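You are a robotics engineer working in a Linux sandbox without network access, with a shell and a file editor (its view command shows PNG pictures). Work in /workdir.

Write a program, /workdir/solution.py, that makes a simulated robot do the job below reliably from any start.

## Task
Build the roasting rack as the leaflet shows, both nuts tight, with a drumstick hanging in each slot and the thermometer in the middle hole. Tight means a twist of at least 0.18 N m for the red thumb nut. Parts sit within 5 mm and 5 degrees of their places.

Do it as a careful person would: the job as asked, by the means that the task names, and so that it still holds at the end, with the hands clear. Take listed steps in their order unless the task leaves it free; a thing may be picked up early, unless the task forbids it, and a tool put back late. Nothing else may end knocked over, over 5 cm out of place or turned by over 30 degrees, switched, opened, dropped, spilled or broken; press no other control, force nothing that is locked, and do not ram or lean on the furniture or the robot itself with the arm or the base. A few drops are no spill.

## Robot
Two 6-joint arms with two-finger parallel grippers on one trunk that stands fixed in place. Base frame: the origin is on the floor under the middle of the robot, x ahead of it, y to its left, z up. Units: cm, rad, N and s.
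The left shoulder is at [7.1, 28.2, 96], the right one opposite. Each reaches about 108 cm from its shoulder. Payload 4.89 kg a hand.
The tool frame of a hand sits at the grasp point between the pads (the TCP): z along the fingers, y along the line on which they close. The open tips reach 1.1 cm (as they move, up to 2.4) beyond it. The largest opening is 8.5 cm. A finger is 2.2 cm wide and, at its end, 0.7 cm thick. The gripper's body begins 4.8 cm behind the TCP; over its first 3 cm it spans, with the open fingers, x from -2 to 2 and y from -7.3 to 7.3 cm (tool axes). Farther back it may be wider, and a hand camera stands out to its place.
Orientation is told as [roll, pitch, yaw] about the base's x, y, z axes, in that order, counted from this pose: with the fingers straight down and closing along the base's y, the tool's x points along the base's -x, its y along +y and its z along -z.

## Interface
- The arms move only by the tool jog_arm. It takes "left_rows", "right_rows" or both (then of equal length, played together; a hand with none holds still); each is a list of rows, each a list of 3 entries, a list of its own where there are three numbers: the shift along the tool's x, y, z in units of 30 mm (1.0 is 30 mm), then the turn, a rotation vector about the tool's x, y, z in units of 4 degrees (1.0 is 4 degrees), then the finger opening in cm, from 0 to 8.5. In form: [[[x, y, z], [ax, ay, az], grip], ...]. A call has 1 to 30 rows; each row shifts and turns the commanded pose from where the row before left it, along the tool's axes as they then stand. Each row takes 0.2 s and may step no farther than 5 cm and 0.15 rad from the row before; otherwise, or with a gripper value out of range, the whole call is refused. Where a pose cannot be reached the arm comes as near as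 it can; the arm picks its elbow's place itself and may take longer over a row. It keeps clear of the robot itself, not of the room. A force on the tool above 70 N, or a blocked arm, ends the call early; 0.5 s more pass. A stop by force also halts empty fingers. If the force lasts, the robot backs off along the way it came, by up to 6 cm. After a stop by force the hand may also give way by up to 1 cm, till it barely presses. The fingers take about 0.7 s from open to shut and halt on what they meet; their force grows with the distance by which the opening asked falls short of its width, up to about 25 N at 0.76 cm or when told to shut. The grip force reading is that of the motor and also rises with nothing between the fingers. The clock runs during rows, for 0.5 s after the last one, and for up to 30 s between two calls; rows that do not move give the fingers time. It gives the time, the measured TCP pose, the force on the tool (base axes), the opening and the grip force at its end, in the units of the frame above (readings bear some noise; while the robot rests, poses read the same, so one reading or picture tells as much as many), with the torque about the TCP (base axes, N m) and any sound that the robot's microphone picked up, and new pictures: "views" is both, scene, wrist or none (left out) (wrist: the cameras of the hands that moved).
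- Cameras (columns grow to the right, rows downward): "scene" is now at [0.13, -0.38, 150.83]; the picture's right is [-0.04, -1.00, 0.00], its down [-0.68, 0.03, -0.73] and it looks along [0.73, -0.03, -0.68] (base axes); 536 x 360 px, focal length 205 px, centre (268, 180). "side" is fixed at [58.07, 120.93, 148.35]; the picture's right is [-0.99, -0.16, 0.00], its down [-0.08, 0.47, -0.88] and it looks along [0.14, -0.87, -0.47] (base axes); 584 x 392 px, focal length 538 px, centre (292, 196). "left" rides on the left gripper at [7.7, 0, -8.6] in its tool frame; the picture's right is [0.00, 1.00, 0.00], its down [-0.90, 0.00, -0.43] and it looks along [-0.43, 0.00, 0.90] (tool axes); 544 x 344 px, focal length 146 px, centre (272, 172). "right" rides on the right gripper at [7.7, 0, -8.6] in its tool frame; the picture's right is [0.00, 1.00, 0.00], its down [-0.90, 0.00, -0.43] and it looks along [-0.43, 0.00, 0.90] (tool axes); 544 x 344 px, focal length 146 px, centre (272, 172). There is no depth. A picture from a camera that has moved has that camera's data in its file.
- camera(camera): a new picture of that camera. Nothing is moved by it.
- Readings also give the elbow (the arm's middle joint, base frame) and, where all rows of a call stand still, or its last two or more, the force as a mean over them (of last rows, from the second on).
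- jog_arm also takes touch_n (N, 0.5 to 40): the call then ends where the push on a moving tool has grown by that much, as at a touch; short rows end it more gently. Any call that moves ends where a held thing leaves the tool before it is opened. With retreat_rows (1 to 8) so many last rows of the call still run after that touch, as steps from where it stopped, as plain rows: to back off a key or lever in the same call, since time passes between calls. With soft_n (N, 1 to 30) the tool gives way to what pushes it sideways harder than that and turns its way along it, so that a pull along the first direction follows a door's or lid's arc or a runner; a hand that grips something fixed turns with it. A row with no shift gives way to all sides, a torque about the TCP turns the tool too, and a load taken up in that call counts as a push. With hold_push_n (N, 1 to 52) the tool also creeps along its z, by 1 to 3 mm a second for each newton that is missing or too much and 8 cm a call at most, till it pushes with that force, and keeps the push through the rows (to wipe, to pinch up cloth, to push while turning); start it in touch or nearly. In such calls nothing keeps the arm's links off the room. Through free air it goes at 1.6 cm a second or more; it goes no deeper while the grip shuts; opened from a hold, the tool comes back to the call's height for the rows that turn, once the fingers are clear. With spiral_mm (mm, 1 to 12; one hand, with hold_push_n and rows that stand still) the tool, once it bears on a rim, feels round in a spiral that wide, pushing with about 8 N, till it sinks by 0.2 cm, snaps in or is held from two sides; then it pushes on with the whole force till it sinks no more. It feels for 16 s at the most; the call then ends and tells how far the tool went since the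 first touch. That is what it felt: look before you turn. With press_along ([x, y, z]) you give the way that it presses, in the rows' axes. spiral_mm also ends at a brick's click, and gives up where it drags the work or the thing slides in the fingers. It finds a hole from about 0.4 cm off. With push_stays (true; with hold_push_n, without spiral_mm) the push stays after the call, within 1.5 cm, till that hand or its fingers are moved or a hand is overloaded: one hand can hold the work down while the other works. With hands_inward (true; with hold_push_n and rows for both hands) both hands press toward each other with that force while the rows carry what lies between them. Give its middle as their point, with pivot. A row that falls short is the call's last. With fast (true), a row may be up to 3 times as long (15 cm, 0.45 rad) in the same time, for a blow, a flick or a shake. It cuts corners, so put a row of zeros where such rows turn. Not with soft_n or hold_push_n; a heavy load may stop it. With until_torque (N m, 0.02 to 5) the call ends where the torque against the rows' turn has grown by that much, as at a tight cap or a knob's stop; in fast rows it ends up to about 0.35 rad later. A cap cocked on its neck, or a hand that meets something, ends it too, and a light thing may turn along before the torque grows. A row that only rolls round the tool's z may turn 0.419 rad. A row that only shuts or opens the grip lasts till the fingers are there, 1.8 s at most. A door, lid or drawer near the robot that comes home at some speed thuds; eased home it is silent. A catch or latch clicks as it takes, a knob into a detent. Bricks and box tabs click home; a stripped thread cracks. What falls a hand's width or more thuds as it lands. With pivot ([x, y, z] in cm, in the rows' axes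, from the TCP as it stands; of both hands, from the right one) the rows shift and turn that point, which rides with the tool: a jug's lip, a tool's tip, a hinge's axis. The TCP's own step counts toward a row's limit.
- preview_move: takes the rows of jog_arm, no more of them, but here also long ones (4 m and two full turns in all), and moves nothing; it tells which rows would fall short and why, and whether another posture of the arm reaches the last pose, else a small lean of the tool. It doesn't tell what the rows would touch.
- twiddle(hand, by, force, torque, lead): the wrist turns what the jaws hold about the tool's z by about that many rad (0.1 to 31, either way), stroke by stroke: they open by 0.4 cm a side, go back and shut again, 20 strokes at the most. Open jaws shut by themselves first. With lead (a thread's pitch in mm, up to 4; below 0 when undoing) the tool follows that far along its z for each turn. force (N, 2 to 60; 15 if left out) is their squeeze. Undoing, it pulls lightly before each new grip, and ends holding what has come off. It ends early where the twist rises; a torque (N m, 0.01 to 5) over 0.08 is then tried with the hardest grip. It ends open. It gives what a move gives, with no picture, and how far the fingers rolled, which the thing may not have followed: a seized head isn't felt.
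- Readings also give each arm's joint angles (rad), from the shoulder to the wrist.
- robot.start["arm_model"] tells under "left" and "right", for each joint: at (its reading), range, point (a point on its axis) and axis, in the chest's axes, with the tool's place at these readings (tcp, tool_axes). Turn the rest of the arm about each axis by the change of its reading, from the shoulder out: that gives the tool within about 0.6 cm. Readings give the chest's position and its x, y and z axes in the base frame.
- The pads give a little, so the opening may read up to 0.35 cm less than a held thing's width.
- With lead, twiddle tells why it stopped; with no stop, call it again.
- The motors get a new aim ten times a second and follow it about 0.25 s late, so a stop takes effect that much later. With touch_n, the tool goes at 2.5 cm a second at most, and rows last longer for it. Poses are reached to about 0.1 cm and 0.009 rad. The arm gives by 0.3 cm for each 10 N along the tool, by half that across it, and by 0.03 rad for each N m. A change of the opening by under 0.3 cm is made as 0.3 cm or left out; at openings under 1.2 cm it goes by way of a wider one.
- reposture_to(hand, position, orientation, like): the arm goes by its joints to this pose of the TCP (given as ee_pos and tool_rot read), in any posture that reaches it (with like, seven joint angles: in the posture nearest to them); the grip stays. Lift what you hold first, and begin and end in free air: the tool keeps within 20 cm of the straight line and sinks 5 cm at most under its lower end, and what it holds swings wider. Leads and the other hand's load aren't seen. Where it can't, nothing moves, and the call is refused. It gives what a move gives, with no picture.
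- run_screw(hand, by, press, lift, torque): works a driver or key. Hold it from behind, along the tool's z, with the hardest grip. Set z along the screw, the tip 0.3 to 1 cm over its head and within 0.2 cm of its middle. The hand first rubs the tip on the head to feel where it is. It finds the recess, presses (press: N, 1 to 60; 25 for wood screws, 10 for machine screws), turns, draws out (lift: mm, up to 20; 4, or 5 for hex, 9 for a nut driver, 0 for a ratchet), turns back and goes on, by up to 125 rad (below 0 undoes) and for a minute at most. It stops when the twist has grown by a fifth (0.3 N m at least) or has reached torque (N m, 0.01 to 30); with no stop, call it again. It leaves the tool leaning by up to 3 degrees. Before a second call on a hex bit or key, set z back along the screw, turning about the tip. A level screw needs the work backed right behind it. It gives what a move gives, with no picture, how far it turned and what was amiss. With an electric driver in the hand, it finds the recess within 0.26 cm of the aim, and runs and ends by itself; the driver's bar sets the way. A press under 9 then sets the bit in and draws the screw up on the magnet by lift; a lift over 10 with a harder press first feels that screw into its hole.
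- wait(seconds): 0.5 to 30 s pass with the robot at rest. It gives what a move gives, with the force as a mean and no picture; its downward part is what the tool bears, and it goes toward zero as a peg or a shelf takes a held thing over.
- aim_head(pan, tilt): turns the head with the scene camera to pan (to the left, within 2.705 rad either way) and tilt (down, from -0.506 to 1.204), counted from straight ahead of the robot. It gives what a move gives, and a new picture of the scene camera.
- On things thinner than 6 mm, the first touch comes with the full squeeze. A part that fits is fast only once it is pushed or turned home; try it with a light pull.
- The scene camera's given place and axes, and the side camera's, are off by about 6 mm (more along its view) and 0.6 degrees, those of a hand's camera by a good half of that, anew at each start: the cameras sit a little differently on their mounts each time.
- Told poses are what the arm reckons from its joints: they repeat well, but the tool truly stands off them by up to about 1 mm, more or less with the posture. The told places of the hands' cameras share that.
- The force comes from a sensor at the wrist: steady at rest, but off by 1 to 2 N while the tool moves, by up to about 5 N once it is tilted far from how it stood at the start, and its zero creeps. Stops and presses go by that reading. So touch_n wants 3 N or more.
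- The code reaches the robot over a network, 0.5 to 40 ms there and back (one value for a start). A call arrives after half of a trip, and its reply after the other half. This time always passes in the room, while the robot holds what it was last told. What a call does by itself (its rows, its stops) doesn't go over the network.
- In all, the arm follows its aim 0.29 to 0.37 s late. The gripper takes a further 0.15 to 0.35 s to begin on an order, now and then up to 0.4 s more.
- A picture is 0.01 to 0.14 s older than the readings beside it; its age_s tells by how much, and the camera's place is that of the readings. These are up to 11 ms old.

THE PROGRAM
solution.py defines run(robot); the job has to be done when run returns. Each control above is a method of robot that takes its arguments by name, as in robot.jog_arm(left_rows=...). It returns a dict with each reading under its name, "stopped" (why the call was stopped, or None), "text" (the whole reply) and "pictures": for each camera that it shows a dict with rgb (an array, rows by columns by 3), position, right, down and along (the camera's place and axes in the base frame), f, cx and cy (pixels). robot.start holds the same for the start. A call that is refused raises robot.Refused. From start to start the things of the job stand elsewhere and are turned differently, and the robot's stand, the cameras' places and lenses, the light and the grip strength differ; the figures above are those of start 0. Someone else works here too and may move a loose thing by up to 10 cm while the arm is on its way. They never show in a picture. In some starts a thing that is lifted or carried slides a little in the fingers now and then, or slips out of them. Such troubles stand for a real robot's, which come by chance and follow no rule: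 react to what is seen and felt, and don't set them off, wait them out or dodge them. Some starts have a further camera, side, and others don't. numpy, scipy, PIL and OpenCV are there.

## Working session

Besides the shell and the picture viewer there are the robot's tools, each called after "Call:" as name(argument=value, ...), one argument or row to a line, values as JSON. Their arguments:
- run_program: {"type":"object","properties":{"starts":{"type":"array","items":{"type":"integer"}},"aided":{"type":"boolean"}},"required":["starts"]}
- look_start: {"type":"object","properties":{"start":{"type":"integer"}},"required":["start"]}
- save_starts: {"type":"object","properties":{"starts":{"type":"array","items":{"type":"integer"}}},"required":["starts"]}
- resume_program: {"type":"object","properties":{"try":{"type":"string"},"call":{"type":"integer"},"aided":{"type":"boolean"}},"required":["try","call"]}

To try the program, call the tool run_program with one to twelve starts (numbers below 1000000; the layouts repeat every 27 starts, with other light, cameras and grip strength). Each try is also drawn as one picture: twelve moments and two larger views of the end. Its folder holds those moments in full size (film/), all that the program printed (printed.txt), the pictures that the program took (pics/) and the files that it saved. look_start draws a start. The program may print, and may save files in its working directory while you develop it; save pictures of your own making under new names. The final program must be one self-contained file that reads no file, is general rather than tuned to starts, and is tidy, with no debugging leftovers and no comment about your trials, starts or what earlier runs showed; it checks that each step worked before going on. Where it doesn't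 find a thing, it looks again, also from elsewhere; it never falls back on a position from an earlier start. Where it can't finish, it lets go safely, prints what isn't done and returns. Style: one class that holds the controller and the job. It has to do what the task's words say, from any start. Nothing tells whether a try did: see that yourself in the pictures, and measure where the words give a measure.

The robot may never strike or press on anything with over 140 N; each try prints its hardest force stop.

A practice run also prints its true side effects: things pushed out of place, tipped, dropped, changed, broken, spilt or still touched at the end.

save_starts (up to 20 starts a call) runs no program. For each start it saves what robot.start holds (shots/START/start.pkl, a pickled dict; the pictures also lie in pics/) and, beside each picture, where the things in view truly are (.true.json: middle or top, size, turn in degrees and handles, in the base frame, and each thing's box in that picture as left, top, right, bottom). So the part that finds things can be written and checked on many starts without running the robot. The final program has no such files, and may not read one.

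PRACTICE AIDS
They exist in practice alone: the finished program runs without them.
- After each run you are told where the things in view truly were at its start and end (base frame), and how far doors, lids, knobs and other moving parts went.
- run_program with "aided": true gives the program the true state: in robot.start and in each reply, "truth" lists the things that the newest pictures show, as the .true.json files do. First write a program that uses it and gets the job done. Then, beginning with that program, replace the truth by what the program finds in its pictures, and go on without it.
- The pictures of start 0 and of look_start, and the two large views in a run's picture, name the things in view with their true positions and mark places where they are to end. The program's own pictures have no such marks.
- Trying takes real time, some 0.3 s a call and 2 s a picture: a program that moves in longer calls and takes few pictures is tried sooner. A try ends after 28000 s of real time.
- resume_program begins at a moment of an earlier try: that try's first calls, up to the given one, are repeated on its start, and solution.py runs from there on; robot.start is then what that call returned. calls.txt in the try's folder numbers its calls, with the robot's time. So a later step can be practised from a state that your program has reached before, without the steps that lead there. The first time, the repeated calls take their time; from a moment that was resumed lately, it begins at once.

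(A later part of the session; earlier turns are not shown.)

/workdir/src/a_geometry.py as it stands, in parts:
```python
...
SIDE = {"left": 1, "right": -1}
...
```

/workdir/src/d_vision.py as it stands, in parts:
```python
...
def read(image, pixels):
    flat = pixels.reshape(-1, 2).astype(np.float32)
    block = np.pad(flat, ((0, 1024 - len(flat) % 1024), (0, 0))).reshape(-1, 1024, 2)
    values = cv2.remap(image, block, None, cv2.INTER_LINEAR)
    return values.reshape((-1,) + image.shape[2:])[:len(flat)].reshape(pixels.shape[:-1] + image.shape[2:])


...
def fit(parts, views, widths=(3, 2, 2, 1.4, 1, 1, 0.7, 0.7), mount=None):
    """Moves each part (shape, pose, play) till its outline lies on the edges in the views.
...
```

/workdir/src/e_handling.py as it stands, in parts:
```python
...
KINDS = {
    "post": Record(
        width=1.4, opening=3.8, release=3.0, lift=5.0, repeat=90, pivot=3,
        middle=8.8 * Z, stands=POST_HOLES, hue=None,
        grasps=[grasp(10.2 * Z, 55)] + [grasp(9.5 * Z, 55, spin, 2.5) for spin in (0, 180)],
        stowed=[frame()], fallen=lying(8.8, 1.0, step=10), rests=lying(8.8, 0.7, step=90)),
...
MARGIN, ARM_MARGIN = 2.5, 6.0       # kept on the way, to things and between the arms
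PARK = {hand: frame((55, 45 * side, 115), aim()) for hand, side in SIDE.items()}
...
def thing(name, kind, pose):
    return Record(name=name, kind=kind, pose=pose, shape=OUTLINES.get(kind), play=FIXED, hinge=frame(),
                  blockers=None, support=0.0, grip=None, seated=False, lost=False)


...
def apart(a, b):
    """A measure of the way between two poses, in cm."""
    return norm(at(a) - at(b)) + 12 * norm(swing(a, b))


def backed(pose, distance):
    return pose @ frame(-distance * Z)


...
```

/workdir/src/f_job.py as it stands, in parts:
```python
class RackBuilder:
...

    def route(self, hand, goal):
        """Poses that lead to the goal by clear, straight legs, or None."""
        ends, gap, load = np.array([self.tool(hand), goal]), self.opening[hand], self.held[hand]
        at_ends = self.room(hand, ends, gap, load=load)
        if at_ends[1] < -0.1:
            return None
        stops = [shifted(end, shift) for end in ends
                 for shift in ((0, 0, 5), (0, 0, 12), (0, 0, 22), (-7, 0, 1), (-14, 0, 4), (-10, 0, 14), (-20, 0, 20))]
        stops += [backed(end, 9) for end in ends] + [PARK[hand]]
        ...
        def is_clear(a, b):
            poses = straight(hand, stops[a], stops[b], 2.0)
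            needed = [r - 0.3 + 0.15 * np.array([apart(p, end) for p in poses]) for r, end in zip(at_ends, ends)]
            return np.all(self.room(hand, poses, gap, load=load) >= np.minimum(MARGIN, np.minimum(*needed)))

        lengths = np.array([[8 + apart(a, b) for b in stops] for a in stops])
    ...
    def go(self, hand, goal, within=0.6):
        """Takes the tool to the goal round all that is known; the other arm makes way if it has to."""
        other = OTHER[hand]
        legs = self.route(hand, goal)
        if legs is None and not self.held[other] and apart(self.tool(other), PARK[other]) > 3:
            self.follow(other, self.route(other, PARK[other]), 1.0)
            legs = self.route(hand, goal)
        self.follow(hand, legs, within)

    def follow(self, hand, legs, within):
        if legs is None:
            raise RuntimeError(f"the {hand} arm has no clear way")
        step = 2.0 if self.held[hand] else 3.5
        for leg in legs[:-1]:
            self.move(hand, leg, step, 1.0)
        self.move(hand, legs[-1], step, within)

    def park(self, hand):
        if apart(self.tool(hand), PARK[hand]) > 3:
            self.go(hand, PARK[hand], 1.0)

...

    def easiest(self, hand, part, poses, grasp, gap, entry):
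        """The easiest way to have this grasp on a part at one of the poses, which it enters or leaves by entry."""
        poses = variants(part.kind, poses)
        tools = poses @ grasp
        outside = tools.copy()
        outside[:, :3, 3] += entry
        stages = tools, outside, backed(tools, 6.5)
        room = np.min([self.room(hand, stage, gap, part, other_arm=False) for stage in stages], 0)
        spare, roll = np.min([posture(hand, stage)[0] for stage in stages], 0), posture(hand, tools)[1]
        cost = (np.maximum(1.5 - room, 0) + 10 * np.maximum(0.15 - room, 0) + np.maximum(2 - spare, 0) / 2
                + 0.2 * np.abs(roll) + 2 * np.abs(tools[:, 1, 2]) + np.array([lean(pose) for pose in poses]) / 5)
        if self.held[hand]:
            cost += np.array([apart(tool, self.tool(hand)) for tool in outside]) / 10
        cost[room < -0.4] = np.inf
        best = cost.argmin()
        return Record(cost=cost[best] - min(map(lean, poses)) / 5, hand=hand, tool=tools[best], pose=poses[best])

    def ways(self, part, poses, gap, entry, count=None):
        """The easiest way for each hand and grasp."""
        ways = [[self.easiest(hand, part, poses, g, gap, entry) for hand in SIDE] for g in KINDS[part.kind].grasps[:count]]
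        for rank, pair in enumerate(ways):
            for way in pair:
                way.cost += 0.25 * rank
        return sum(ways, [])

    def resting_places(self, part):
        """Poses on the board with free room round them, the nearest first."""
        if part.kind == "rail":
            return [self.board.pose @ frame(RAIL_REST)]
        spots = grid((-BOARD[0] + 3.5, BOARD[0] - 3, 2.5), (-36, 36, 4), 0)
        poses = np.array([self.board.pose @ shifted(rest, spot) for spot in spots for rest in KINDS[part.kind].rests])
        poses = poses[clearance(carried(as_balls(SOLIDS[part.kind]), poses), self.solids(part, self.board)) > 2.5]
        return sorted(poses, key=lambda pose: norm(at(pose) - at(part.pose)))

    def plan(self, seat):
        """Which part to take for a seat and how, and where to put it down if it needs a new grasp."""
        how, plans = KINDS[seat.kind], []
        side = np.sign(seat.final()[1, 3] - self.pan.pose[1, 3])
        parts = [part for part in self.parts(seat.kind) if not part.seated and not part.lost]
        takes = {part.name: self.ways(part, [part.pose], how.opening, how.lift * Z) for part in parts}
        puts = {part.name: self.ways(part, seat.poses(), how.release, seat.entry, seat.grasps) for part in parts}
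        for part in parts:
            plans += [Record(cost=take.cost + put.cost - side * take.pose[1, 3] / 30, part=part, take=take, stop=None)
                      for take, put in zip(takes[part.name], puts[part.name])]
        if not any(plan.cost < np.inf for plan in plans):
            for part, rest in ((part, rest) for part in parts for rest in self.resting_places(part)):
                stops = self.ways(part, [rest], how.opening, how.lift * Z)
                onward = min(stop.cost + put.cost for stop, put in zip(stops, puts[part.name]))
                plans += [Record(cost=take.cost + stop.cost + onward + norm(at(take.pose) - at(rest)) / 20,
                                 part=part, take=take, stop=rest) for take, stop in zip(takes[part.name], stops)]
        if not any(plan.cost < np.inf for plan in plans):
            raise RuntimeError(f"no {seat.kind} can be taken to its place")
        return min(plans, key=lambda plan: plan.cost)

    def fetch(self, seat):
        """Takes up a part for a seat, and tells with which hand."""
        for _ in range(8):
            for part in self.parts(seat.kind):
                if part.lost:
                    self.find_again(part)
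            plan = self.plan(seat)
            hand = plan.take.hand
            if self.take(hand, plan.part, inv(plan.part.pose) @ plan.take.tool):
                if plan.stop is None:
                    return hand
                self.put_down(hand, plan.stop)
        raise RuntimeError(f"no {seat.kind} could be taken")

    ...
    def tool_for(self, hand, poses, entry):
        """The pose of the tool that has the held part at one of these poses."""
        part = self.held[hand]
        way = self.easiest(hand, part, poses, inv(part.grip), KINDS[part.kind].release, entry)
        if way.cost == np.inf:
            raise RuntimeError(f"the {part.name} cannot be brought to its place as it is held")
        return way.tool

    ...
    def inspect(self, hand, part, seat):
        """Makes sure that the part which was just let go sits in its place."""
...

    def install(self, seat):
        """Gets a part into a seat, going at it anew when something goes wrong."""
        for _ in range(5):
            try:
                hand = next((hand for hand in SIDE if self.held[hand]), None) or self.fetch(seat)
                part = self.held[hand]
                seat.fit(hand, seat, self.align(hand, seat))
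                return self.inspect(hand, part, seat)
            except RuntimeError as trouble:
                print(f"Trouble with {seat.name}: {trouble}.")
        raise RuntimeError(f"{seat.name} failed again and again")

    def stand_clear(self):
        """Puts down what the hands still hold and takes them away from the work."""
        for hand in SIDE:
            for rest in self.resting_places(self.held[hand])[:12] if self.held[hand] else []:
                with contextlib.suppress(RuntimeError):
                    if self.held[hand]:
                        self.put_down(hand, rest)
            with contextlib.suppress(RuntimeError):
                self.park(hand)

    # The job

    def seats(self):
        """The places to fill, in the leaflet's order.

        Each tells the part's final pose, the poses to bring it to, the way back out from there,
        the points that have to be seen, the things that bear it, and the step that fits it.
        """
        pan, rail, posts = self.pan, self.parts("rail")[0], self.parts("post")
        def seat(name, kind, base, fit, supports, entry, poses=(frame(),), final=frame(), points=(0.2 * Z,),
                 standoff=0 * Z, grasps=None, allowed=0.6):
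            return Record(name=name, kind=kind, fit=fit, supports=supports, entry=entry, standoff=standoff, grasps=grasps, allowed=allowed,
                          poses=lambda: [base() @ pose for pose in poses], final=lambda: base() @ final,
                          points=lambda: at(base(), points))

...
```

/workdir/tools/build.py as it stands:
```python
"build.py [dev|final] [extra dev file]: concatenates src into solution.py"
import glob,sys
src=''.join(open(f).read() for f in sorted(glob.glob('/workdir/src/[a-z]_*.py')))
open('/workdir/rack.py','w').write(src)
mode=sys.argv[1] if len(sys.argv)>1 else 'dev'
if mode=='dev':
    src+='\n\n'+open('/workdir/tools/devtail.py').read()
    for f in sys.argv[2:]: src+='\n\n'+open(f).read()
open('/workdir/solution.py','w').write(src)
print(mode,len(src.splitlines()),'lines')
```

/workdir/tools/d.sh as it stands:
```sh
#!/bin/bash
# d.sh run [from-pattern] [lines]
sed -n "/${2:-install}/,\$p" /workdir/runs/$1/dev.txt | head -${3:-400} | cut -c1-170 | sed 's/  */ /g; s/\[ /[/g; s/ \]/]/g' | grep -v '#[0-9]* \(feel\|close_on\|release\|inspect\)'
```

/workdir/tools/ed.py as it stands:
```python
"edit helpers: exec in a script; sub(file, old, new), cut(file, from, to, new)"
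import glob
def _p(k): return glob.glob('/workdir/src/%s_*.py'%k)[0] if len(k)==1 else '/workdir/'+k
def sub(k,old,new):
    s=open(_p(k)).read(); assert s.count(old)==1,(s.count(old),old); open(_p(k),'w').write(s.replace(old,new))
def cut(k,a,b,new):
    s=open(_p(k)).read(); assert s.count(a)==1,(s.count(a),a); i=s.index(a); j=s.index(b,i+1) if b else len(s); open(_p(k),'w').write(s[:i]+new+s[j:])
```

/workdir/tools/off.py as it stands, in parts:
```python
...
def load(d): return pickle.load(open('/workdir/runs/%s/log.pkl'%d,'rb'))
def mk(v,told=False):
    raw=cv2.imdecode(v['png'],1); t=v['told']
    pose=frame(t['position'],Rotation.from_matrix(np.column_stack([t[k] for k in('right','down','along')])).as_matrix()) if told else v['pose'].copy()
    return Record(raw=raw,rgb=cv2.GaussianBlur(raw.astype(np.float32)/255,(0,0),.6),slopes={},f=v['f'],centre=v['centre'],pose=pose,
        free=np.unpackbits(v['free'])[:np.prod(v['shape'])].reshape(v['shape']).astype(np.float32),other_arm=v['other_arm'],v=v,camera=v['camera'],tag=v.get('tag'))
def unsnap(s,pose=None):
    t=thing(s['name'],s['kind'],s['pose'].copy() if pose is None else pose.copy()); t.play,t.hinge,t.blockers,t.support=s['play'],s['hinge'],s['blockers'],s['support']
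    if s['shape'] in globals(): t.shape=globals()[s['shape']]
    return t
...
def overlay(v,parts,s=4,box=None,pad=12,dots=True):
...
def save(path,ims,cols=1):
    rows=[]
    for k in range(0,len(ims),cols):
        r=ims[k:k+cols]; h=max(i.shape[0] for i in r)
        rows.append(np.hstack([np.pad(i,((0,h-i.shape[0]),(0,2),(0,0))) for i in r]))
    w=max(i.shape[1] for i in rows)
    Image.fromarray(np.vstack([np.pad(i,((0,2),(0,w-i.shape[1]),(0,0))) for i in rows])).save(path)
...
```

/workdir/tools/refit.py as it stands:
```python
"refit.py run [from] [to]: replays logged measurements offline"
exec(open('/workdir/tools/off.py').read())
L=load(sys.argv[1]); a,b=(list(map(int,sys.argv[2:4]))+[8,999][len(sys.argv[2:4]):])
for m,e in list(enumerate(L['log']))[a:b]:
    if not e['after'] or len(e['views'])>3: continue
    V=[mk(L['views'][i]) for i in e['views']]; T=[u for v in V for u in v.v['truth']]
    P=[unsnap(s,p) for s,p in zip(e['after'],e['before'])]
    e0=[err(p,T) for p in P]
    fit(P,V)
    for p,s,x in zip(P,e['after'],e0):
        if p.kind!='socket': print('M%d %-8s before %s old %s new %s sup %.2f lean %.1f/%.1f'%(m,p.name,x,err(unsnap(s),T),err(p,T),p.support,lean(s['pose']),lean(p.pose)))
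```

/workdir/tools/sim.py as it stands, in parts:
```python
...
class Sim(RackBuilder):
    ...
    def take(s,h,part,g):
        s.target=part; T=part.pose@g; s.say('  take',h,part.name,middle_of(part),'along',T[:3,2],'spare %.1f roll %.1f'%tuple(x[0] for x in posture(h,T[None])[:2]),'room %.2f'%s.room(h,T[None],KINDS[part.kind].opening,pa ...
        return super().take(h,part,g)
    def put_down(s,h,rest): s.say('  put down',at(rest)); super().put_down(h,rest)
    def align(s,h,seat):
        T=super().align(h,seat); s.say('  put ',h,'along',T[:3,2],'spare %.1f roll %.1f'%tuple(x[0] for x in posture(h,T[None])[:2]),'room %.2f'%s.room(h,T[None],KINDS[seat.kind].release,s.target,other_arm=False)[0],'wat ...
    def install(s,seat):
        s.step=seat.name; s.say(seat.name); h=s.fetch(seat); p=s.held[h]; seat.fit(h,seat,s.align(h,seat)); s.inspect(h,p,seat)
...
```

```bash
cd /workdir && python - <<'EOF'
exec(open('/workdir/tools/ed.py').read())
sub('f','def route(self, hand, goal):','def route(self, hand, goal, margin=MARGIN):')
sub('f','''            needed = [r - 0.3 + 0.15 * np.array([apart(p, end) for p in poses]) for r, end in zip(at_ends, ends)]
            return np.all(self.room(hand, poses, gap, load=load) >= np.minimum(MARGIN, np.minimum(*needed)))
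''','''            needed = [min(room - 0.3, 0.6 * room) + 0.05 * margin * np.array([apart(pose, end) for pose in poses])
                      for room, end in zip(at_ends, ends)]
            return np.all(self.room(hand, poses, gap, load=load) >= np.minimum(margin, np.minimum(*needed)))
''')
sub('f','''            self.follow(other, self.route(other, PARK[other]), 1.0)
            legs = self.route(hand, goal)
        self.follow(hand, legs, within)
''','''            self.follow(other, self.route(other, PARK[other], 1.5), 1.0)
            legs = self.route(hand, goal)
        self.follow(hand, self.route(hand, goal, 0.8) if legs is None else legs, within)
''')
sub('f','def easiest(self, hand, part, poses, grasp, gap, entry):','def easiest(self, hand, part, poses, grasp, gap, entry, back):')
sub('f','backed(tools, 6.5)','backed(tools, back)')
sub('f','def ways(self, part, poses, gap, entry, count=None):','def ways(self, part, poses, gap, entry, back=6.5, count=None):')
sub('f','poses, g, gap, entry) for','poses, g, gap, entry, back) for')
sub('f','how.release, seat.entry, seat.grasps)','how.release, seat.entry, 2.4, seat.grasps)')
sub('f','KINDS[part.kind].release, entry)','KINDS[part.kind].release, entry, 2.4)')
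EOF
cat > tools/simall.sh <<'EOF'
#!/bin/bash
cd /workdir; export OMP_NUM_THREADS=1 OPENBLAS_NUM_THREADS=1
(python tools/sim.py 0 2 4 6 8 10 12 14 16 18 20 22 24 26 $1 > /tmp/s0.txt 2>&1 & python tools/sim.py 1 3 5 7 9 11 13 15 17 19 21 23 25 $1 > /tmp/s1.txt 2>&1; wait)
cat /tmp/s0.txt /tmp/s1.txt | sort -n | sed 's/  */ /g; s/\[ /[/g; s/ \]/]/g; s/the drumstick in //; s/ball \[[^]]*\]//; s/row [0-9/]*//' | cut -c1-190
EOF
chmod +x tools/simall.sh; tools/simall.sh
```

```text
0 [84.23 1.] 333s cpu 31 low 0.13 slot 2 install/hang_drumstick/feel right board ball arm4  relays 0 
1 [89.23 1.] 330s cpu 28 low 0.19 slot 2 take/close_on/set_jaws right tray   relays 0 
2 [84.23 1.] 331s cpu 30 low 0.13 slot 2 install/hang_drumstick/feel right board ball arm4  relays 0 
3 [84.23 6.] 337s cpu 31 low 0.09 slot 5 take/close_on/set_jaws left tray   relays 0 
4 [84.23 11.] 330s cpu 31 low 0.09 slot 5 take/close_on/set_jaws left tray   relays 0 
5 [89.23 -4.] 348s cpu 34 low 0.18 the left nut put_down/put_down/feel right board   relays 1 
6 [84.23 11.] 363s cpu 39 low 0.09 slot 5 take/close_on/set_jaws left tray   relays 1 
7 [84.23 -4.] 328s cpu 30 low 0.09 slot 5 take/close_on/set_jaws left tray   relays 0 
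8 [89.23 -4.] 331s cpu 27 low 0.19 slot 6 take/close_on/set_jaws left tray   relays 0 
9 [84.23 6.] 359s cpu 38 low 0.09 slot 5 take/close_on/set_jaws left tray   relays 1 
10 [84.23 -4.] 333s cpu 30 low 0.09 slot 5 take/close_on/set_jaws left tray   relays 0 
11 [84.23 -4.] 328s cpu 30 low 0.09 slot 5 take/close_on/set_jaws left tray   relays 0 
12 [84.23 6.] 325s cpu 32 low 0.09 slot 5 take/close_on/set_jaws left tray   relays 0 
13 [84.23 1.] 334s cpu 32 low 0.13 slot 2 install/hang_drumstick/feel right board ball arm4  relays 0 
14 [89.23 6.] 326s cpu 29 low 0.19 slot 5 take/close_on/set_jaws left tray   relays 0 
15 [84.23 6.] 335s cpu 32 low 0.09 slot 5 take/close_on/set_jaws left tray   relays 0 
16 [89.23 -4.] 342s cpu 36 low 0.11 the left nut put_down/put_down/feel right board   relays 1 
17 [84.23 6.] 332s cpu 32 low 0.09 slot 5 take/close_on/set_jaws left tray   relays 0 
18 [84.23 1.] 358s cpu 40 low 0.04 the left nut put_down/put_down/feel left board   relays 1 
19 [89.23 6.] 332s cpu 29 low 0.19 slot 5 take/close_on/set_jaws left tray   relays 0 
20 [84.23 -4.] 349s cpu 40 low 0.09 slot 5 take/close_on/set_jaws left tray   relays 1 
21 [89.23 6.] 327s cpu 28 low 0.19 slot 5 take/close_on/set_jaws left tray   relays 0 
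22 [84.23 11.] 352s cpu 40 low 0.04 the left nut put_down/put_down/feel left board   relays 1 
23 [84.23 1.] 332s cpu 31 low 0.13 slot 2 install/hang_drumstick/feel right board ball arm4  relays 0 
24 [84.23 1.] 335s cpu 31 low 0.13 slot 2 install/hang_drumstick/feel right board ball arm4  relays 0 
25 [89.23 -4.] 322s cpu 28 low 0.19 slot 6 take/close_on/set_jaws left tray   relays 0 
26 [89.23 11.] 339s cpu 27 low -0.03 slot 2 take/close_on/set_jaws right tray   relays 0 
```

```bash
cd /workdir && python - <<'EOF'
exec(open('/workdir/tools/ed.py').read())
sub('e','grip=None, seated=False, lost=False)','grip=None, seated=False, lost=False, failed=[])')
cut('f','        ways = [[self.easiest(','    def resting_places','''        ways = []
        for (rank, grasp), hand in itertools.product(enumerate(KINDS[part.kind].grasps[:count]), SIDE):
            way = self.easiest(hand, part, poses, grasp, gap, entry, back)
            way.cost, way.key = way.cost + 0.25 * rank + part.failed.count((hand, rank)), (hand, rank)
            ways.append(way)
        return ways

''')
sub('f','''            if self.take(hand, plan.part, inv(plan.part.pose) @ plan.take.tool):
                if plan.stop is None:
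''','''            try:
                taken = self.take(hand, plan.part, inv(plan.part.pose) @ plan.take.tool)
            except RuntimeError:
                plan.part.failed += [] if plan.part.lost else [plan.take.key]
                raise
            if taken:
                if plan.stop is None:
''')
cut('f','    def install(self','    # The job','''    def install(self, seat):
        """Gets a part into a seat, going at it anew when something goes wrong."""
        for attempt in range(6):
            try:
                if attempt == 3:
                    self.empty_hands()
                hand = next((hand for hand in SIDE if self.held[hand]), None) or self.fetch(seat)
                part = self.held[hand]
                seat.fit(hand, seat, self.align(hand, seat))
                return self.inspect(hand, part, seat)
            except RuntimeError as trouble:
                print(f"Trouble with {seat.name}: {trouble}.")
        raise RuntimeError(f"{seat.name} failed again and again")

    def empty_hands(self):
        """Puts what a hand holds down on the board, at the nearest place that it can get to."""
        for hand, part in self.held.items():
            for rest in self.resting_places(part) if part else []:
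                with contextlib.suppress(RuntimeError):
                    if self.held[hand]:
                        self.put_down(hand, rest)

    def stand_clear(self):
        self.empty_hands()
        for hand in SIDE:
            with contextlib.suppress(RuntimeError):
                self.park(hand)

''')
EOF
python tools/sim.py 5 | cut -c1-150; python tools/build.py dev
```

```text
5 [89.23 -4.  ] 348s cpu 36 low 0.18 the left nut put_down/put_down/feel right board ball [0.75 1.62 1.98 0.36] row 3/4 relays 1  
dev 1496 lines
```

Call:
run_program(
  starts=[3,5,18,26,14,2],
  aided=true,
)

```text
start 3: the program ran to its end; ended at 799 s after 317 calls; force stops 0; side effects: leg is still touched; picture: runs/026_start3/film.png
truly, at the start (base frame, cm): rack post middle [70.5, 44.5, 84.6], turned -90.0 degrees; rack post middle [70.5, 37.5, 84.6], turned -90.0 degrees; slotted rail middle [97.0, 6.0, 77.0], turned -90.0 degrees; spiced drumstick middle [87.0, 46.0, 77.9], turned -90.0 degrees; spiced drumstick middle [87.0, 39.4, 77.9], turned -90.0 degrees; spiced drumstick middle [87.0, 32.8, 77.9], turned -90.0 degrees; spiced drumstick middle [87.0, -20.8, 77.9], turned -90.0 degrees; spiced drumstick middle [87.0, -27.4, 77.9], turned -90.0 degrees; spiced drumstick middle [87.0, -34.0, 77.9], turned -90.0 degrees; oven thermometer middle [70.5, -32.5, 80.1], turned -90.0 degrees; red thumb nut middle [73.8, -9.7, 76.2], turned 166.0 degrees; red thumb nut middle [66.4, -9.8, 76.2], turned 142.0 degrees; ribbed meat tray middle [87.0, 39.4, 76.3], turned -90.0 degrees; ribbed meat tray middle [87.0, -27.4, 76.3], turned -90.0 degrees
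truly, at the end (base frame, cm): rack post middle [84.1, 24.6, 84.6], turned -92.0 degrees; rack post middle [84.2, -12.6, 84.6], turned -91.0 degrees; slotted rail middle [84.0, 6.1, 92.5], turned -90.0 degrees; spiced drumstick middle [87.0, 46.0, 77.9], turned -90.0 degrees; spiced drumstick middle [87.0, 39.4, 77.9], turned -90.0 degrees; spiced drumstick middle [87.0, 32.8, 77.9], turned -90.0 degrees; spiced drumstick middle [87.0, -20.8, 77.9], turned -90.0 degrees; spiced drumstick middle [78.0, 3.1, 88.7], turned -74.0 degrees; spiced drumstick middle [87.0, -34.0, 77.9], turned -90.0 degrees; oven thermometer middle [70.5, -32.5, 80.1], turned -90.0 degrees; red thumb nut middle [84.1, 24.6, 93.5], turned 149.0 degrees; red thumb nut middle [84.2, -12.6, 93.5], turned 107.0 degrees; white prep board middle [83.0, 6.0, 78.4], turned -90.0 degrees; drip pan middle [84.4, 6.0, 77.2], turned -90.0 degrees; rack leaflet middle [116.5, 6.7, 87.3], turned -95.0 degrees; ribbed meat tray middle [87.0, -27.4, 76.3], turned -90.0 degrees
Trouble with the drumstick in slot 3: the drumstick 5 or its place does not show.
Trouble with the drumstick in slot 3: the drumstick 5 or its place does not show.
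Trouble with the drumstick in slot 3: the drumstick 5 or its place does not show.
Trouble with the drumstick in slot 3: the drumstick 5 or its place does not show.
Trouble with the drumstick in slot 3: the drumstick 5 or its place does not show.
^^^^^^^
  File "solution.py", line 1472, in g
    if DEV.bad>5: raise Exception('dev: too many troubles')
                  ^^^^^^^^^^^^^^^^^^^^^^^^^^^^^^^^^^^^^^^^^
Exception: dev: too many troubles

real 1107 s, robot 799 s, views 67

start 5: the program ran to its end; ended at 1141 s after 508 calls; force stops 0; side effects: leg is still touched; picture: runs/026_start5/film.png
truly, at the start (base frame, cm): rack post middle [75.5, 34.5, 84.6], turned -90.0 degrees; rack post middle [75.5, 27.5, 84.6], turned -90.0 degrees; slotted rail middle [102.1, -4.0, 77.0], turned -90.0 degrees; spiced drumstick middle [92.0, 36.0, 77.9], turned -90.0 degrees; spiced drumstick middle [92.0, 29.4, 77.9], turned -90.0 degrees; spiced drumstick middle [92.0, 22.8, 77.9], turned -90.0 degrees; spiced drumstick middle [92.0, -30.8, 77.9], turned -90.0 degrees; spiced drumstick middle [92.0, -37.4, 77.9], turned -90.0 degrees; spiced drumstick middle [92.0, -44.0, 77.9], turned -90.0 degrees; oven thermometer middle [75.5, -42.5, 80.1], turned -90.0 degrees; red thumb nut middle [104.3, -33.1, 76.2], turned -124.0 degrees; red thumb nut middle [71.4, -25.1, 76.2], turned -86.0 degrees
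truly, at the end (base frame, cm): rack post middle [89.0, 14.7, 84.6], turned -91.0 degrees; rack post middle [89.1, -22.5, 84.8], turned -91.0 degrees; slotted rail middle [88.9, -3.9, 92.6], turned -90.0 degrees; spiced drumstick middle [92.0, 36.0, 77.9], turned -90.0 degrees; spiced drumstick middle [92.0, 29.4, 77.9], turned -90.0 degrees; spiced drumstick middle [92.0, 22.8, 77.9], turned -90.0 degrees; spiced drumstick middle [55.6, -45.2, 113.7], turned -98.0 degrees; spiced drumstick middle [87.9, -6.7, 87.9], turned -75.0 degrees; spiced drumstick middle [87.8, -12.4, 87.9], turned -64.0 degrees; oven thermometer middle [75.5, -42.5, 80.1], turned -90.0 degrees; red thumb nut middle [89.0, 14.8, 93.5], turned -144.0 degrees; red thumb nut middle [89.1, -22.5, 93.7], turned -78.0 degrees
Trouble with the right nut: the nut 1 slipped out of the fingers.
Trouble with the drumstick in slot 1: the drumstick 4 does not sit right.
Trouble with the drumstick in slot 1: the drumstick 4 or its place does not show.
Trouble with the drumstick in slot 1: the drumstick 4 slipped out of the fingers.
Stopped, as the drumstick 4 was not found again. Not done: the drumstick in slot 1, the drumstick in slot 4, the drumstick in slot 5, the drumstick in slot 6, the thermometer.
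real 1767 s, robot 1141 s, views 115

start 18: the program ran to its end; ended at 828 s after 335 calls; force stops 0; side effects: leg is still touched; picture: runs/026_start18/film.png
truly, at the start (base frame, cm): rack post middle [70.5, 39.5, 84.6], turned -90.0 degrees; rack post middle [70.5, 32.5, 84.6], turned -90.0 degrees; slotted rail middle [97.0, 1.0, 77.0], turned -90.0 degrees; spiced drumstick middle [87.0, 41.0, 77.9], turned -90.0 degrees; spiced drumstick middle [87.0, 34.4, 77.9], turned -90.0 degrees; spiced drumstick middle [87.0, 27.8, 77.9], turned -90.0 degrees; spiced drumstick middle [87.0, -25.8, 77.9], turned -90.0 degrees; spiced drumstick middle [87.0, -32.4, 77.9], turned -90.0 degrees; spiced drumstick middle [87.0, -39.0, 77.9], turned -90.0 degrees; oven thermometer middle [70.5, -37.5, 80.1], turned -90.0 degrees; red thumb nut middle [70.9, -30.4, 76.2], turned 34.0 degrees; red thumb nut middle [63.5, -35.8, 75.2], turned -103.0 degrees; ribbed meat tray middle [87.0, -32.4, 76.3], turned -90.0 degrees
truly, at the end (base frame, cm): rack post middle [84.3, 19.6, 84.6], turned -91.0 degrees; rack post middle [84.2, -17.7, 84.6], turned -90.0 degrees; slotted rail middle [84.1, 1.0, 92.5], turned -90.0 degrees; spiced drumstick middle [87.0, 41.0, 77.9], turned -90.0 degrees; spiced drumstick middle [87.0, 34.4, 77.9], turned -90.0 degrees; spiced drumstick middle [87.0, 27.8, 77.9], turned -90.0 degrees; spiced drumstick middle [87.0, -25.8, 77.9], turned -90.0 degrees; spiced drumstick middle [78.3, -1.8, 88.8], turned -74.0 degrees; spiced drumstick middle [87.0, -39.0, 77.9], turned -90.0 degrees; oven thermometer middle [70.5, -37.5, 80.1], turned -90.0 degrees; red thumb nut middle [84.2, -17.7, 93.5], turned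 16.0 degrees; red thumb nut middle [84.3, 19.6, 93.5], turned 81.0 degrees; white prep board middle [83.0, 1.0, 78.4], turned -90.0 degrees; drip pan middle [84.5, 1.0, 77.2], turned -90.0 degrees; rack leaflet middle [115.0, -6.2, 87.3], turned -85.0 degrees; ribbed meat tray middle [87.0, -32.4, 76.3], turned -90.0 degrees
Trouble with the drumstick in slot 3: the drumstick 4 or its place does not show.
Trouble with the drumstick in slot 3: the drumstick 4 or its place does not show.
Trouble with the drumstick in slot 3: the drumstick 4 or its place does not show.
Trouble with the drumstick in slot 3: the drumstick 4 or its place does not show.
Trouble with the drumstick in slot 3: the drumstick 4 or its place does not show.
^^^^^^^
  File "solution.py", line 1472, in g
    if DEV.bad>5: raise Exception('dev: too many troubles')
                  ^^^^^^^^^^^^^^^^^^^^^^^^^^^^^^^^^^^^^^^^^
Exception: dev: too many troubles

real 1184 s, robot 828 s, views 72

start 26: the program ran to its end; ended at 1061 s after 476 calls; force stops 0; side effects: leg is still touched; picture: runs/026_start26/film.png
truly, at the start (base frame, cm): rack post middle [75.5, 49.5, 84.6], turned -90.0 degrees; rack post middle [75.5, 42.5, 84.6], turned -90.0 degrees; slotted rail middle [102.0, 11.0, 77.0], turned -90.0 degrees; spiced drumstick middle [92.0, 51.0, 77.9], turned -90.0 degrees; spiced drumstick middle [92.0, 44.4, 77.9], turned -90.0 degrees; spiced drumstick middle [92.0, 37.8, 77.9], turned -90.0 degrees; spiced drumstick middle [92.0, -15.8, 77.9], turned -90.0 degrees; spiced drumstick middle [92.0, -22.4, 77.9], turned -90.0 degrees; spiced drumstick middle [92.0, -29.0, 77.9], turned -90.0 degrees; oven thermometer middle [75.5, -27.5, 80.1], turned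 -90.0 degrees; red thumb nut middle [77.5, 13.6, 76.2], turned -112.0 degrees; red thumb nut middle [72.1, 12.7, 76.2], turned 110.0 degrees; ribbed meat tray middle [92.0, 44.4, 76.3], turned -90.0 degrees; white prep board middle [88.0, 11.0, 78.4], turned -90.0 degrees
truly, at the end (base frame, cm): rack post middle [89.2, 29.6, 84.6], turned -93.0 degrees; rack post middle [88.6, -7.6, 84.6], turned -91.0 degrees; slotted rail middle [88.7, 10.9, 92.5], turned -91.0 degrees; spiced drumstick middle [92.0, 51.0, 77.9], turned -90.0 degrees; spiced drumstick middle [92.0, 44.4, 77.9], turned -90.0 degrees; spiced drumstick middle [92.0, 37.8, 77.9], turned -90.0 degrees; spiced drumstick middle [82.4, -3.3, 89.2], turned -64.0 degrees; spiced drumstick middle [87.3, 2.4, 87.8], turned -75.0 degrees; spiced drumstick middle [87.5, 8.2, 87.8], turned -71.0 degrees; oven thermometer middle [75.5, -27.5, 80.1], turned -90.0 degrees; red thumb nut middle [89.1, 29.6, 93.5], turned -135.0 degrees; red thumb nut middle [88.6, -7.6, 93.5], turned -14.0 degrees; white prep board middle [88.0, 11.0, 78.4], turned -90.0 degrees; drip pan middle [89.2, 11.0, 77.2], turned -91.0 degrees; ribbed meat tray middle [92.0, -22.5, 76.3], turned -90.0 degrees; rack leaflet middle [120.9, 6.5, 87.3], turned -89.0 degrees
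Trouble with the drumstick in slot 1: the drumstick 3 or its place does not show.
Trouble with the drumstick in slot 1: the drumstick 3 or its place does not show.
Trouble with the drumstick in slot 1: the drumstick 3 or its place does not show.
Trouble with the drumstick in slot 1: the drumstick 3 or its place does not show.
Trouble with the drumstick in slot 1: the drumstick 3 or its place does not show.
^^^^^^^
  File "solution.py", line 1472, in g
    if DEV.bad>5: raise Exception('dev: too many troubles')
                  ^^^^^^^^^^^^^^^^^^^^^^^^^^^^^^^^^^^^^^^^^
Exception: dev: too many troubles

real 1522 s, robot 1061 s, views 95

start 14: the program ran to its end; ended at 473 s after 281 calls; force stops 0; side effects: none; picture: runs/026_start14/film.png
truly, at the start (base frame, cm): rack post middle [75.5, 44.5, 84.6], turned -90.0 degrees; rack post middle [75.5, 37.5, 84.6], turned -90.0 degrees; slotted rail middle [102.0, 6.0, 77.0], turned -90.0 degrees; spiced drumstick middle [92.0, 46.0, 77.9], turned -90.0 degrees; spiced drumstick middle [92.0, 39.4, 77.9], turned -90.0 degrees; spiced drumstick middle [92.0, 32.8, 77.9], turned -90.0 degrees; spiced drumstick middle [92.0, -20.8, 77.9], turned -90.0 degrees; spiced drumstick middle [92.0, -27.4, 77.9], turned -90.0 degrees; spiced drumstick middle [92.0, -34.0, 77.9], turned -90.0 degrees; oven thermometer middle [75.5, -32.5, 80.1], turned -90.0 degrees; red thumb nut middle [71.0, -25.5, 76.2], turned -29.0 degrees; red thumb nut middle [70.4, 7.6, 76.2], turned -149.0 degrees; ribbed meat tray middle [92.0, -27.4, 76.3], turned -90.0 degrees; white prep board middle [88.0, 6.0, 78.4], turned -90.0 degrees; drip pan middle [89.5, 6.0, 77.2], turned -90.0 degrees
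truly, at the end (base frame, cm): rack post middle [89.3, 24.5, 84.6], turned -90.0 degrees; rack post middle [89.5, -12.6, 84.6], turned -90.0 degrees; slotted rail middle [89.2, 5.8, 92.5], turned -90.0 degrees; spiced drumstick middle [92.0, 46.0, 77.9], turned -90.0 degrees; spiced drumstick middle [92.0, 39.4, 77.9], turned -90.0 degrees; spiced drumstick middle [92.0, 32.8, 77.9], turned -90.0 degrees; spiced drumstick middle [92.0, -20.8, 77.9], turned -90.0 degrees; spiced drumstick middle [92.0, -27.4, 77.9], turned -90.0 degrees; spiced drumstick middle [92.0, -34.0, 77.9], turned -90.0 degrees; oven thermometer middle [75.5, -32.5, 80.1], turned -90.0 degrees; red thumb nut middle [87.5, -8.8, 93.4], turned 44.0 degrees; red thumb nut middle [70.4, 7.6, 76.2], turned -149.0 degrees
Trouble with the right nut: the nut 2 is not tight.
Stopped, as the nut 2 was not found again. Not done: the right nut, the left nut, the drumstick in slot 3, the drumstick in slot 2, the drumstick in slot 1, the drumstick in slot 4, the drumstick in slot 5, the drumstick in slot 6, the thermometer.
real 610 s, robot 473 s, views 67

start 2: the program ran to its end; ended at 795 s after 315 calls; force stops 0; side effects: leg is still touched; picture: runs/026_start2/film.png
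truly, at the start (base frame, cm): rack post middle [70.5, 39.5, 84.6], turned -90.0 degrees; rack post middle [70.5, 32.5, 84.6], turned -90.0 degrees; slotted rail middle [97.0, 1.0, 77.0], turned -90.0 degrees; spiced drumstick middle [87.0, 41.0, 77.9], turned -90.0 degrees; spiced drumstick middle [87.0, 34.4, 77.9], turned -90.0 degrees; spiced drumstick middle [87.0, 27.8, 77.9], turned -90.0 degrees; spiced drumstick middle [87.0, -25.8, 77.9], turned -90.0 degrees; spiced drumstick middle [87.0, -32.4, 77.9], turned -90.0 degrees; spiced drumstick middle [87.0, -39.0, 77.9], turned -90.0 degrees; oven thermometer middle [70.5, -37.5, 80.1], turned -90.0 degrees; red thumb nut middle [67.8, -31.0, 76.2], turned -41.0 degrees; red thumb nut middle [70.2, -5.4, 76.2], turned 131.0 degrees; ribbed meat tray middle [87.0, -32.4, 76.3], turned -90.0 degrees
truly, at the end (base frame, cm): rack post middle [84.2, 19.6, 84.6], turned -92.0 degrees; rack post middle [84.2, -17.6, 84.6], turned -91.0 degrees; slotted rail middle [84.1, 1.2, 92.5], turned -90.0 degrees; spiced drumstick middle [87.0, 41.0, 77.9], turned -90.0 degrees; spiced drumstick middle [87.0, 34.4, 77.9], turned -90.0 degrees; spiced drumstick middle [87.0, 27.8, 77.9], turned -90.0 degrees; spiced drumstick middle [87.0, -25.8, 77.9], turned -90.0 degrees; spiced drumstick middle [78.1, -1.6, 88.9], turned -75.0 degrees; spiced drumstick middle [87.0, -39.0, 77.9], turned -90.0 degrees; oven thermometer middle [70.5, -37.5, 80.1], turned -90.0 degrees; red thumb nut middle [84.2, -17.6, 93.5], turned -66.0 degrees; red thumb nut middle [84.2, 19.6, 93.5], turned 110.0 degrees; white prep board middle [83.0, 1.0, 78.4], turned -90.0 degrees; drip pan middle [84.5, 1.0, 77.2], turned -90.0 degrees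; rack leaflet middle [114.8, 5.0, 87.3], turned -94.0 degrees; ribbed meat tray middle [87.0, -32.4, 76.3], turned -90.0 degrees
Trouble with the drumstick in slot 3: the drumstick 2 or its place does not show.
Trouble with the drumstick in slot 3: the drumstick 2 or its place does not show.
Trouble with the drumstick in slot 3: the drumstick 2 or its place does not show.
Trouble with the drumstick in slot 3: the drumstick 2 or its place does not show.
Trouble with the drumstick in slot 3: the drumstick 2 or its place does not show.
^^^^^^^
  File "solution.py", line 1472, in g
    if DEV.bad>5: raise Exception('dev: too many troubles')
                  ^^^^^^^^^^^^^^^^^^^^^^^^^^^^^^^^^^^^^^^^^
Exception: dev: too many troubles

real 1124 s, robot 795 s, views 66
```

```bash
cd /workdir && tools/d.sh 026_start3 'install the drumstick in slot 3' 16; echo; tools/d.sh 026_start26 'install the drumstick in slot 3' 62
```

```text
 671.4 #227 install the drumstick in slot 3
 671.4 #227 take right drumstick 5
 680.2 M40 drumstick 5 sup 0.46 at [86.92 -27.37 77.94] lean 90.1/90 E[-0.08 0.03 0.04] mv 0.03
 682.2 M41 drumstick 5 sup 0.43 at [86.89 -27.34 77.94] lean 90.1/90 E[-0.11 0.06 0.04] mv 0.04
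 685.0 -> False short [0.02 0. -0.04] p [84.88, -27.43, 78.83] F [0.6, 0.0, 1.9] T [0.01, -0.03, 0.01] gap 5.54/0.0
 687.2 #238 jog_arm STOP stopped in row 1 (right hand): the held thing left the tool; the commanded pose is now the measured one
 691.2 -> p [84.89, -27.42, 78.84] F [0.5, 0.1, 2.1] T [0.03, -0.03, -0.01] gap 4.13/5.2
 693.1 #241 align right the drumstick in slot 3
 706.9 S42 rail sup 0.35 at [83.87 6.16 92.54] lean 0.2/0 E[-0.13 0.06 0.04]
 706.9 M43 drumstick 5 sup 0.21 at [77.92 3.24 88.83] lean 0.4/0 E[-0.18 0.04 -0.17] mv 0.00
 706.9 M43 rail sup 0.39 at [83.9 6.12 92.47] lean 0.5/0 E[-0.1 0.02 -0.03] mv 0.08
 706.9 !!! the drumstick 5 or its place does not show
 706.9 #249 align right the drumstick in slot 3
 711.9 S44 rail sup 0.37 at [83.91 6.14 92.47] lean 0.5/0 E[-0.09 0.04 -0.03]

 704.3 #241 install the drumstick in slot 3
 704.3 #241 take right drumstick 6
 713.5 M40 drumstick 6 sup 0.51 at [91.88 -29.02 78.] lean 89.6/90 E[-0.12 -0.02 0.1] mv 0.07
 715.4 M41 drumstick 6 sup 0.50 at [91.78 -28.98 78.] lean 89.7/90 E[-0.22 0.02 0.1] mv 0.11
 718.4 -> False short [0. -0.02 -0.04] p [89.6, -28.86, 78.91] F [0.3, 1.1, 1.5] T [-0.11, 0.03, 0.02] gap 5.53/0.2
 729.6 #260 jog_arm STOP stopped in row 1 (right hand): the held thing left the tool; the commanded pose is now the measured one
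 733.5 -> p [89.58, -28.86, 78.87] F [1.0, 0.7, 1.2] T [-0.05, 0.14, 0.02] gap 4.12/5.8
 735.4 #263 align right the drumstick in slot 3
 750.1 S42 rail sup 0.39 at [88.67 10.99 92.49] lean 0.3/0 E[-0.03 0.19 -0.01]
 750.1 M43 drumstick 6 sup 0.26 at [81.9 8.06 88.63] lean 9.4/9 E[-0.1 -0.04 -0.27] mv 0.15
 750.1 M43 rail sup 0.41 at [88.7 10.93 92.44] lean 0.5/0 E[0. 0.13 -0.06] mv 0.09
 753.8 S44 rail sup 0.40 at [88.68 10.92 92.44] lean 0.5/0 E[-0.02 0.12 -0.06]
 753.8 M45 drumstick 6 sup 0.26 at [82.91 8.13 88.82] lean 9.0/9 E[-0.09 -0.07 -0.28] mv 0.08
 753.8 M45 rail sup 0.46 at [88.68 10.94 92.46] lean 0.6/0 E[-0.02 0.14 -0.04] mv 0.03
 757.8 -> False short [0.05 -0.04 0.02] p [85.68, 8.29, 86.83] F [-3.5, -1.2, 0.9] T [0.16, 0.06, -0.02] gap 4.12/5.1
 760.6 -> True short [0.03 -0.05 -0.18] p [85.5, 8.3, 85.83] F [-2.6, -0.9, 2.3] T [0.14, 0.01, 0.06] gap 4.12/5.7
 766.6 S46 rail sup 0.42 at [88.67 10.92 92.46] lean 0.6/0 E[-0.03 0.02 -0.04]
 766.6 M47 drumstick 6 sup 0.34 at [87.7 8.12 87.78] lean 2.0/0 E[0.2 -0.08 -0.02] mv 0.11
 766.6 #284 install the drumstick in slot 2
 766.6 #284 take right drumstick 5
 775.8 M48 drumstick 5 sup 0.53 at [91.85 -22.41 77.98] lean 89.8/90 E[-0.15 -0.01 0.08] mv 0.11
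 777.8 M49 drumstick 5 sup 0.53 at [91.78 -22.43 77.98] lean 89.7/90 E[-0.22 -0.03 0.08] mv 0.07
 780.8 -> False short [0.04 0. 0.05] p [89.56, -22.52, 78.81] F [0.9, 0.1, 0.7] T [-0.02, 0.11, 0.04] gap 5.47/0.0
 789.7 -> p [89.56, -22.52, 78.84] F [0.6, -0.2, 1.1] T [0.01, 0.06, 0.03] gap 4.15/4.0
 791.5 #302 align right the drumstick in slot 2
 803.3 S50 rail sup 0.44 at [88.7 10.96 92.46] lean 0.6/0 E[0. 0.06 -0.04]
 803.3 M51 drumstick 5 sup 0.29 at [82.01 2.32 88.66] lean 6.6/6 E[-0.09 -0.08 -0.34] mv 0.18
 803.3 M51 rail sup 0.48 at [88.7 10.96 92.45] lean 0.5/0 E[0. 0.06 -0.05] mv 0.01
 807.0 S52 rail sup 0.42 at [88.7 10.95 92.45] lean 0.5/0 E[0. 0.05 -0.05]
 807.0 M53 drumstick 5 sup 0.26 at [82.7 2.55 88.86] lean 8.6/9 E[0. -0.05 -0.24] mv 0.04
 807.0 M53 rail sup 0.46 at [88.7 10.95 92.46] lean 0.6/0 E[-0. 0.05 -0.04] mv 0.01
 811.0 -> False short [-0.09 -0.01 0.03] p [85.68, 2.56, 86.84] F [-3.1, -0.7, 0.6] T [0.09, 0.03, 0.08] gap 4.15/3.0
 814.4 -> True short [-0.07 0.05 -0.06] p [85.46, 2.5, 85.73] F [-2.4, -0.8, 2.5] T [0.1, 0.02, 0.08] gap 4.15/2.9
 820.4 S54 rail sup 0.40 at [88.69 10.94 92.46] lean 0.6/0 E[-0.01 0.04 -0.04]
 820.4 M55 drumstick 5 sup 0.35 at [87.46 2.4 87.73] lean 1.8/0 E[0.16 0. -0.07] mv 0.13
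 820.4 #324 install the drumstick in slot 1
 820.4 #324 take right drumstick 3
 829.6 M56 drumstick 3 sup 0.51 at [91.82 -15.82 77.95] lean 90.0/90 E[-0.18 -0.02 0.05] mv 0.16
 831.6 M57 drumstick 3 sup 0.49 at [91.79 -15.86 77.95] lean 89.9/90 E[-0.21 -0.06 0.05] mv 0.04
 834.4 -> False short [-0.06 0.02 0.07] p [89.67, -16.06, 78.75] F [0.6, -0.5, 0.9] T [0.02, 0.08, 0.03] gap 5.53/0.0
 841.0 #340 jog_arm STOP stopped in row 1 (right hand): the held thing left the tool; the commanded pose is now the measured one
 861.6 -> p [89.66, -16.1, 78.84] F [0.6, -0.4, 0.5] T [0.02, 0.08, 0.02] gap 4.25/0.5
 865.5 #360 find_again drumstick 3
 898.0 search drumstick 28.2s 1
 898.0 S58 drumstick sup 0.61 at [91.96 -16.02 77.97] lean 89.7/90 E[-0.04 -0.02 0.07]
 944.7 M59 drumstick 3 sup 0.45 at [91.82 -16.01 77.89] lean 88.4/90 E[-0.18 -0.01 -0.01] mv 0.17
 944.7 #393 take right drumstick 3
 951.5 M60 drumstick 3 sup 0.52 at [91.86 -16.02 77.89] lean 88.3/90 E[-0.14 -0.02 -0.01] mv 0.04
```

```bash
cd /workdir && cat > /tmp/p.py <<'EOF'
exec(open('/workdir/tools/off.py').read())
ims=[]
for run,ms in (('026_start3',(43,)),('026_start26',(53,55))):
    L=load(run)
    for m in ms:
        e=L['log'][m]; P=[unsnap(s) for s in e['after']]
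        for i in e['views']: ims.append(overlay(mk(L['views'][i]),P,1,(0,0,544,344)))
save('v/a.png',ims,2)
EOF
python /tmp/p.py
```

```text
(no output)
```

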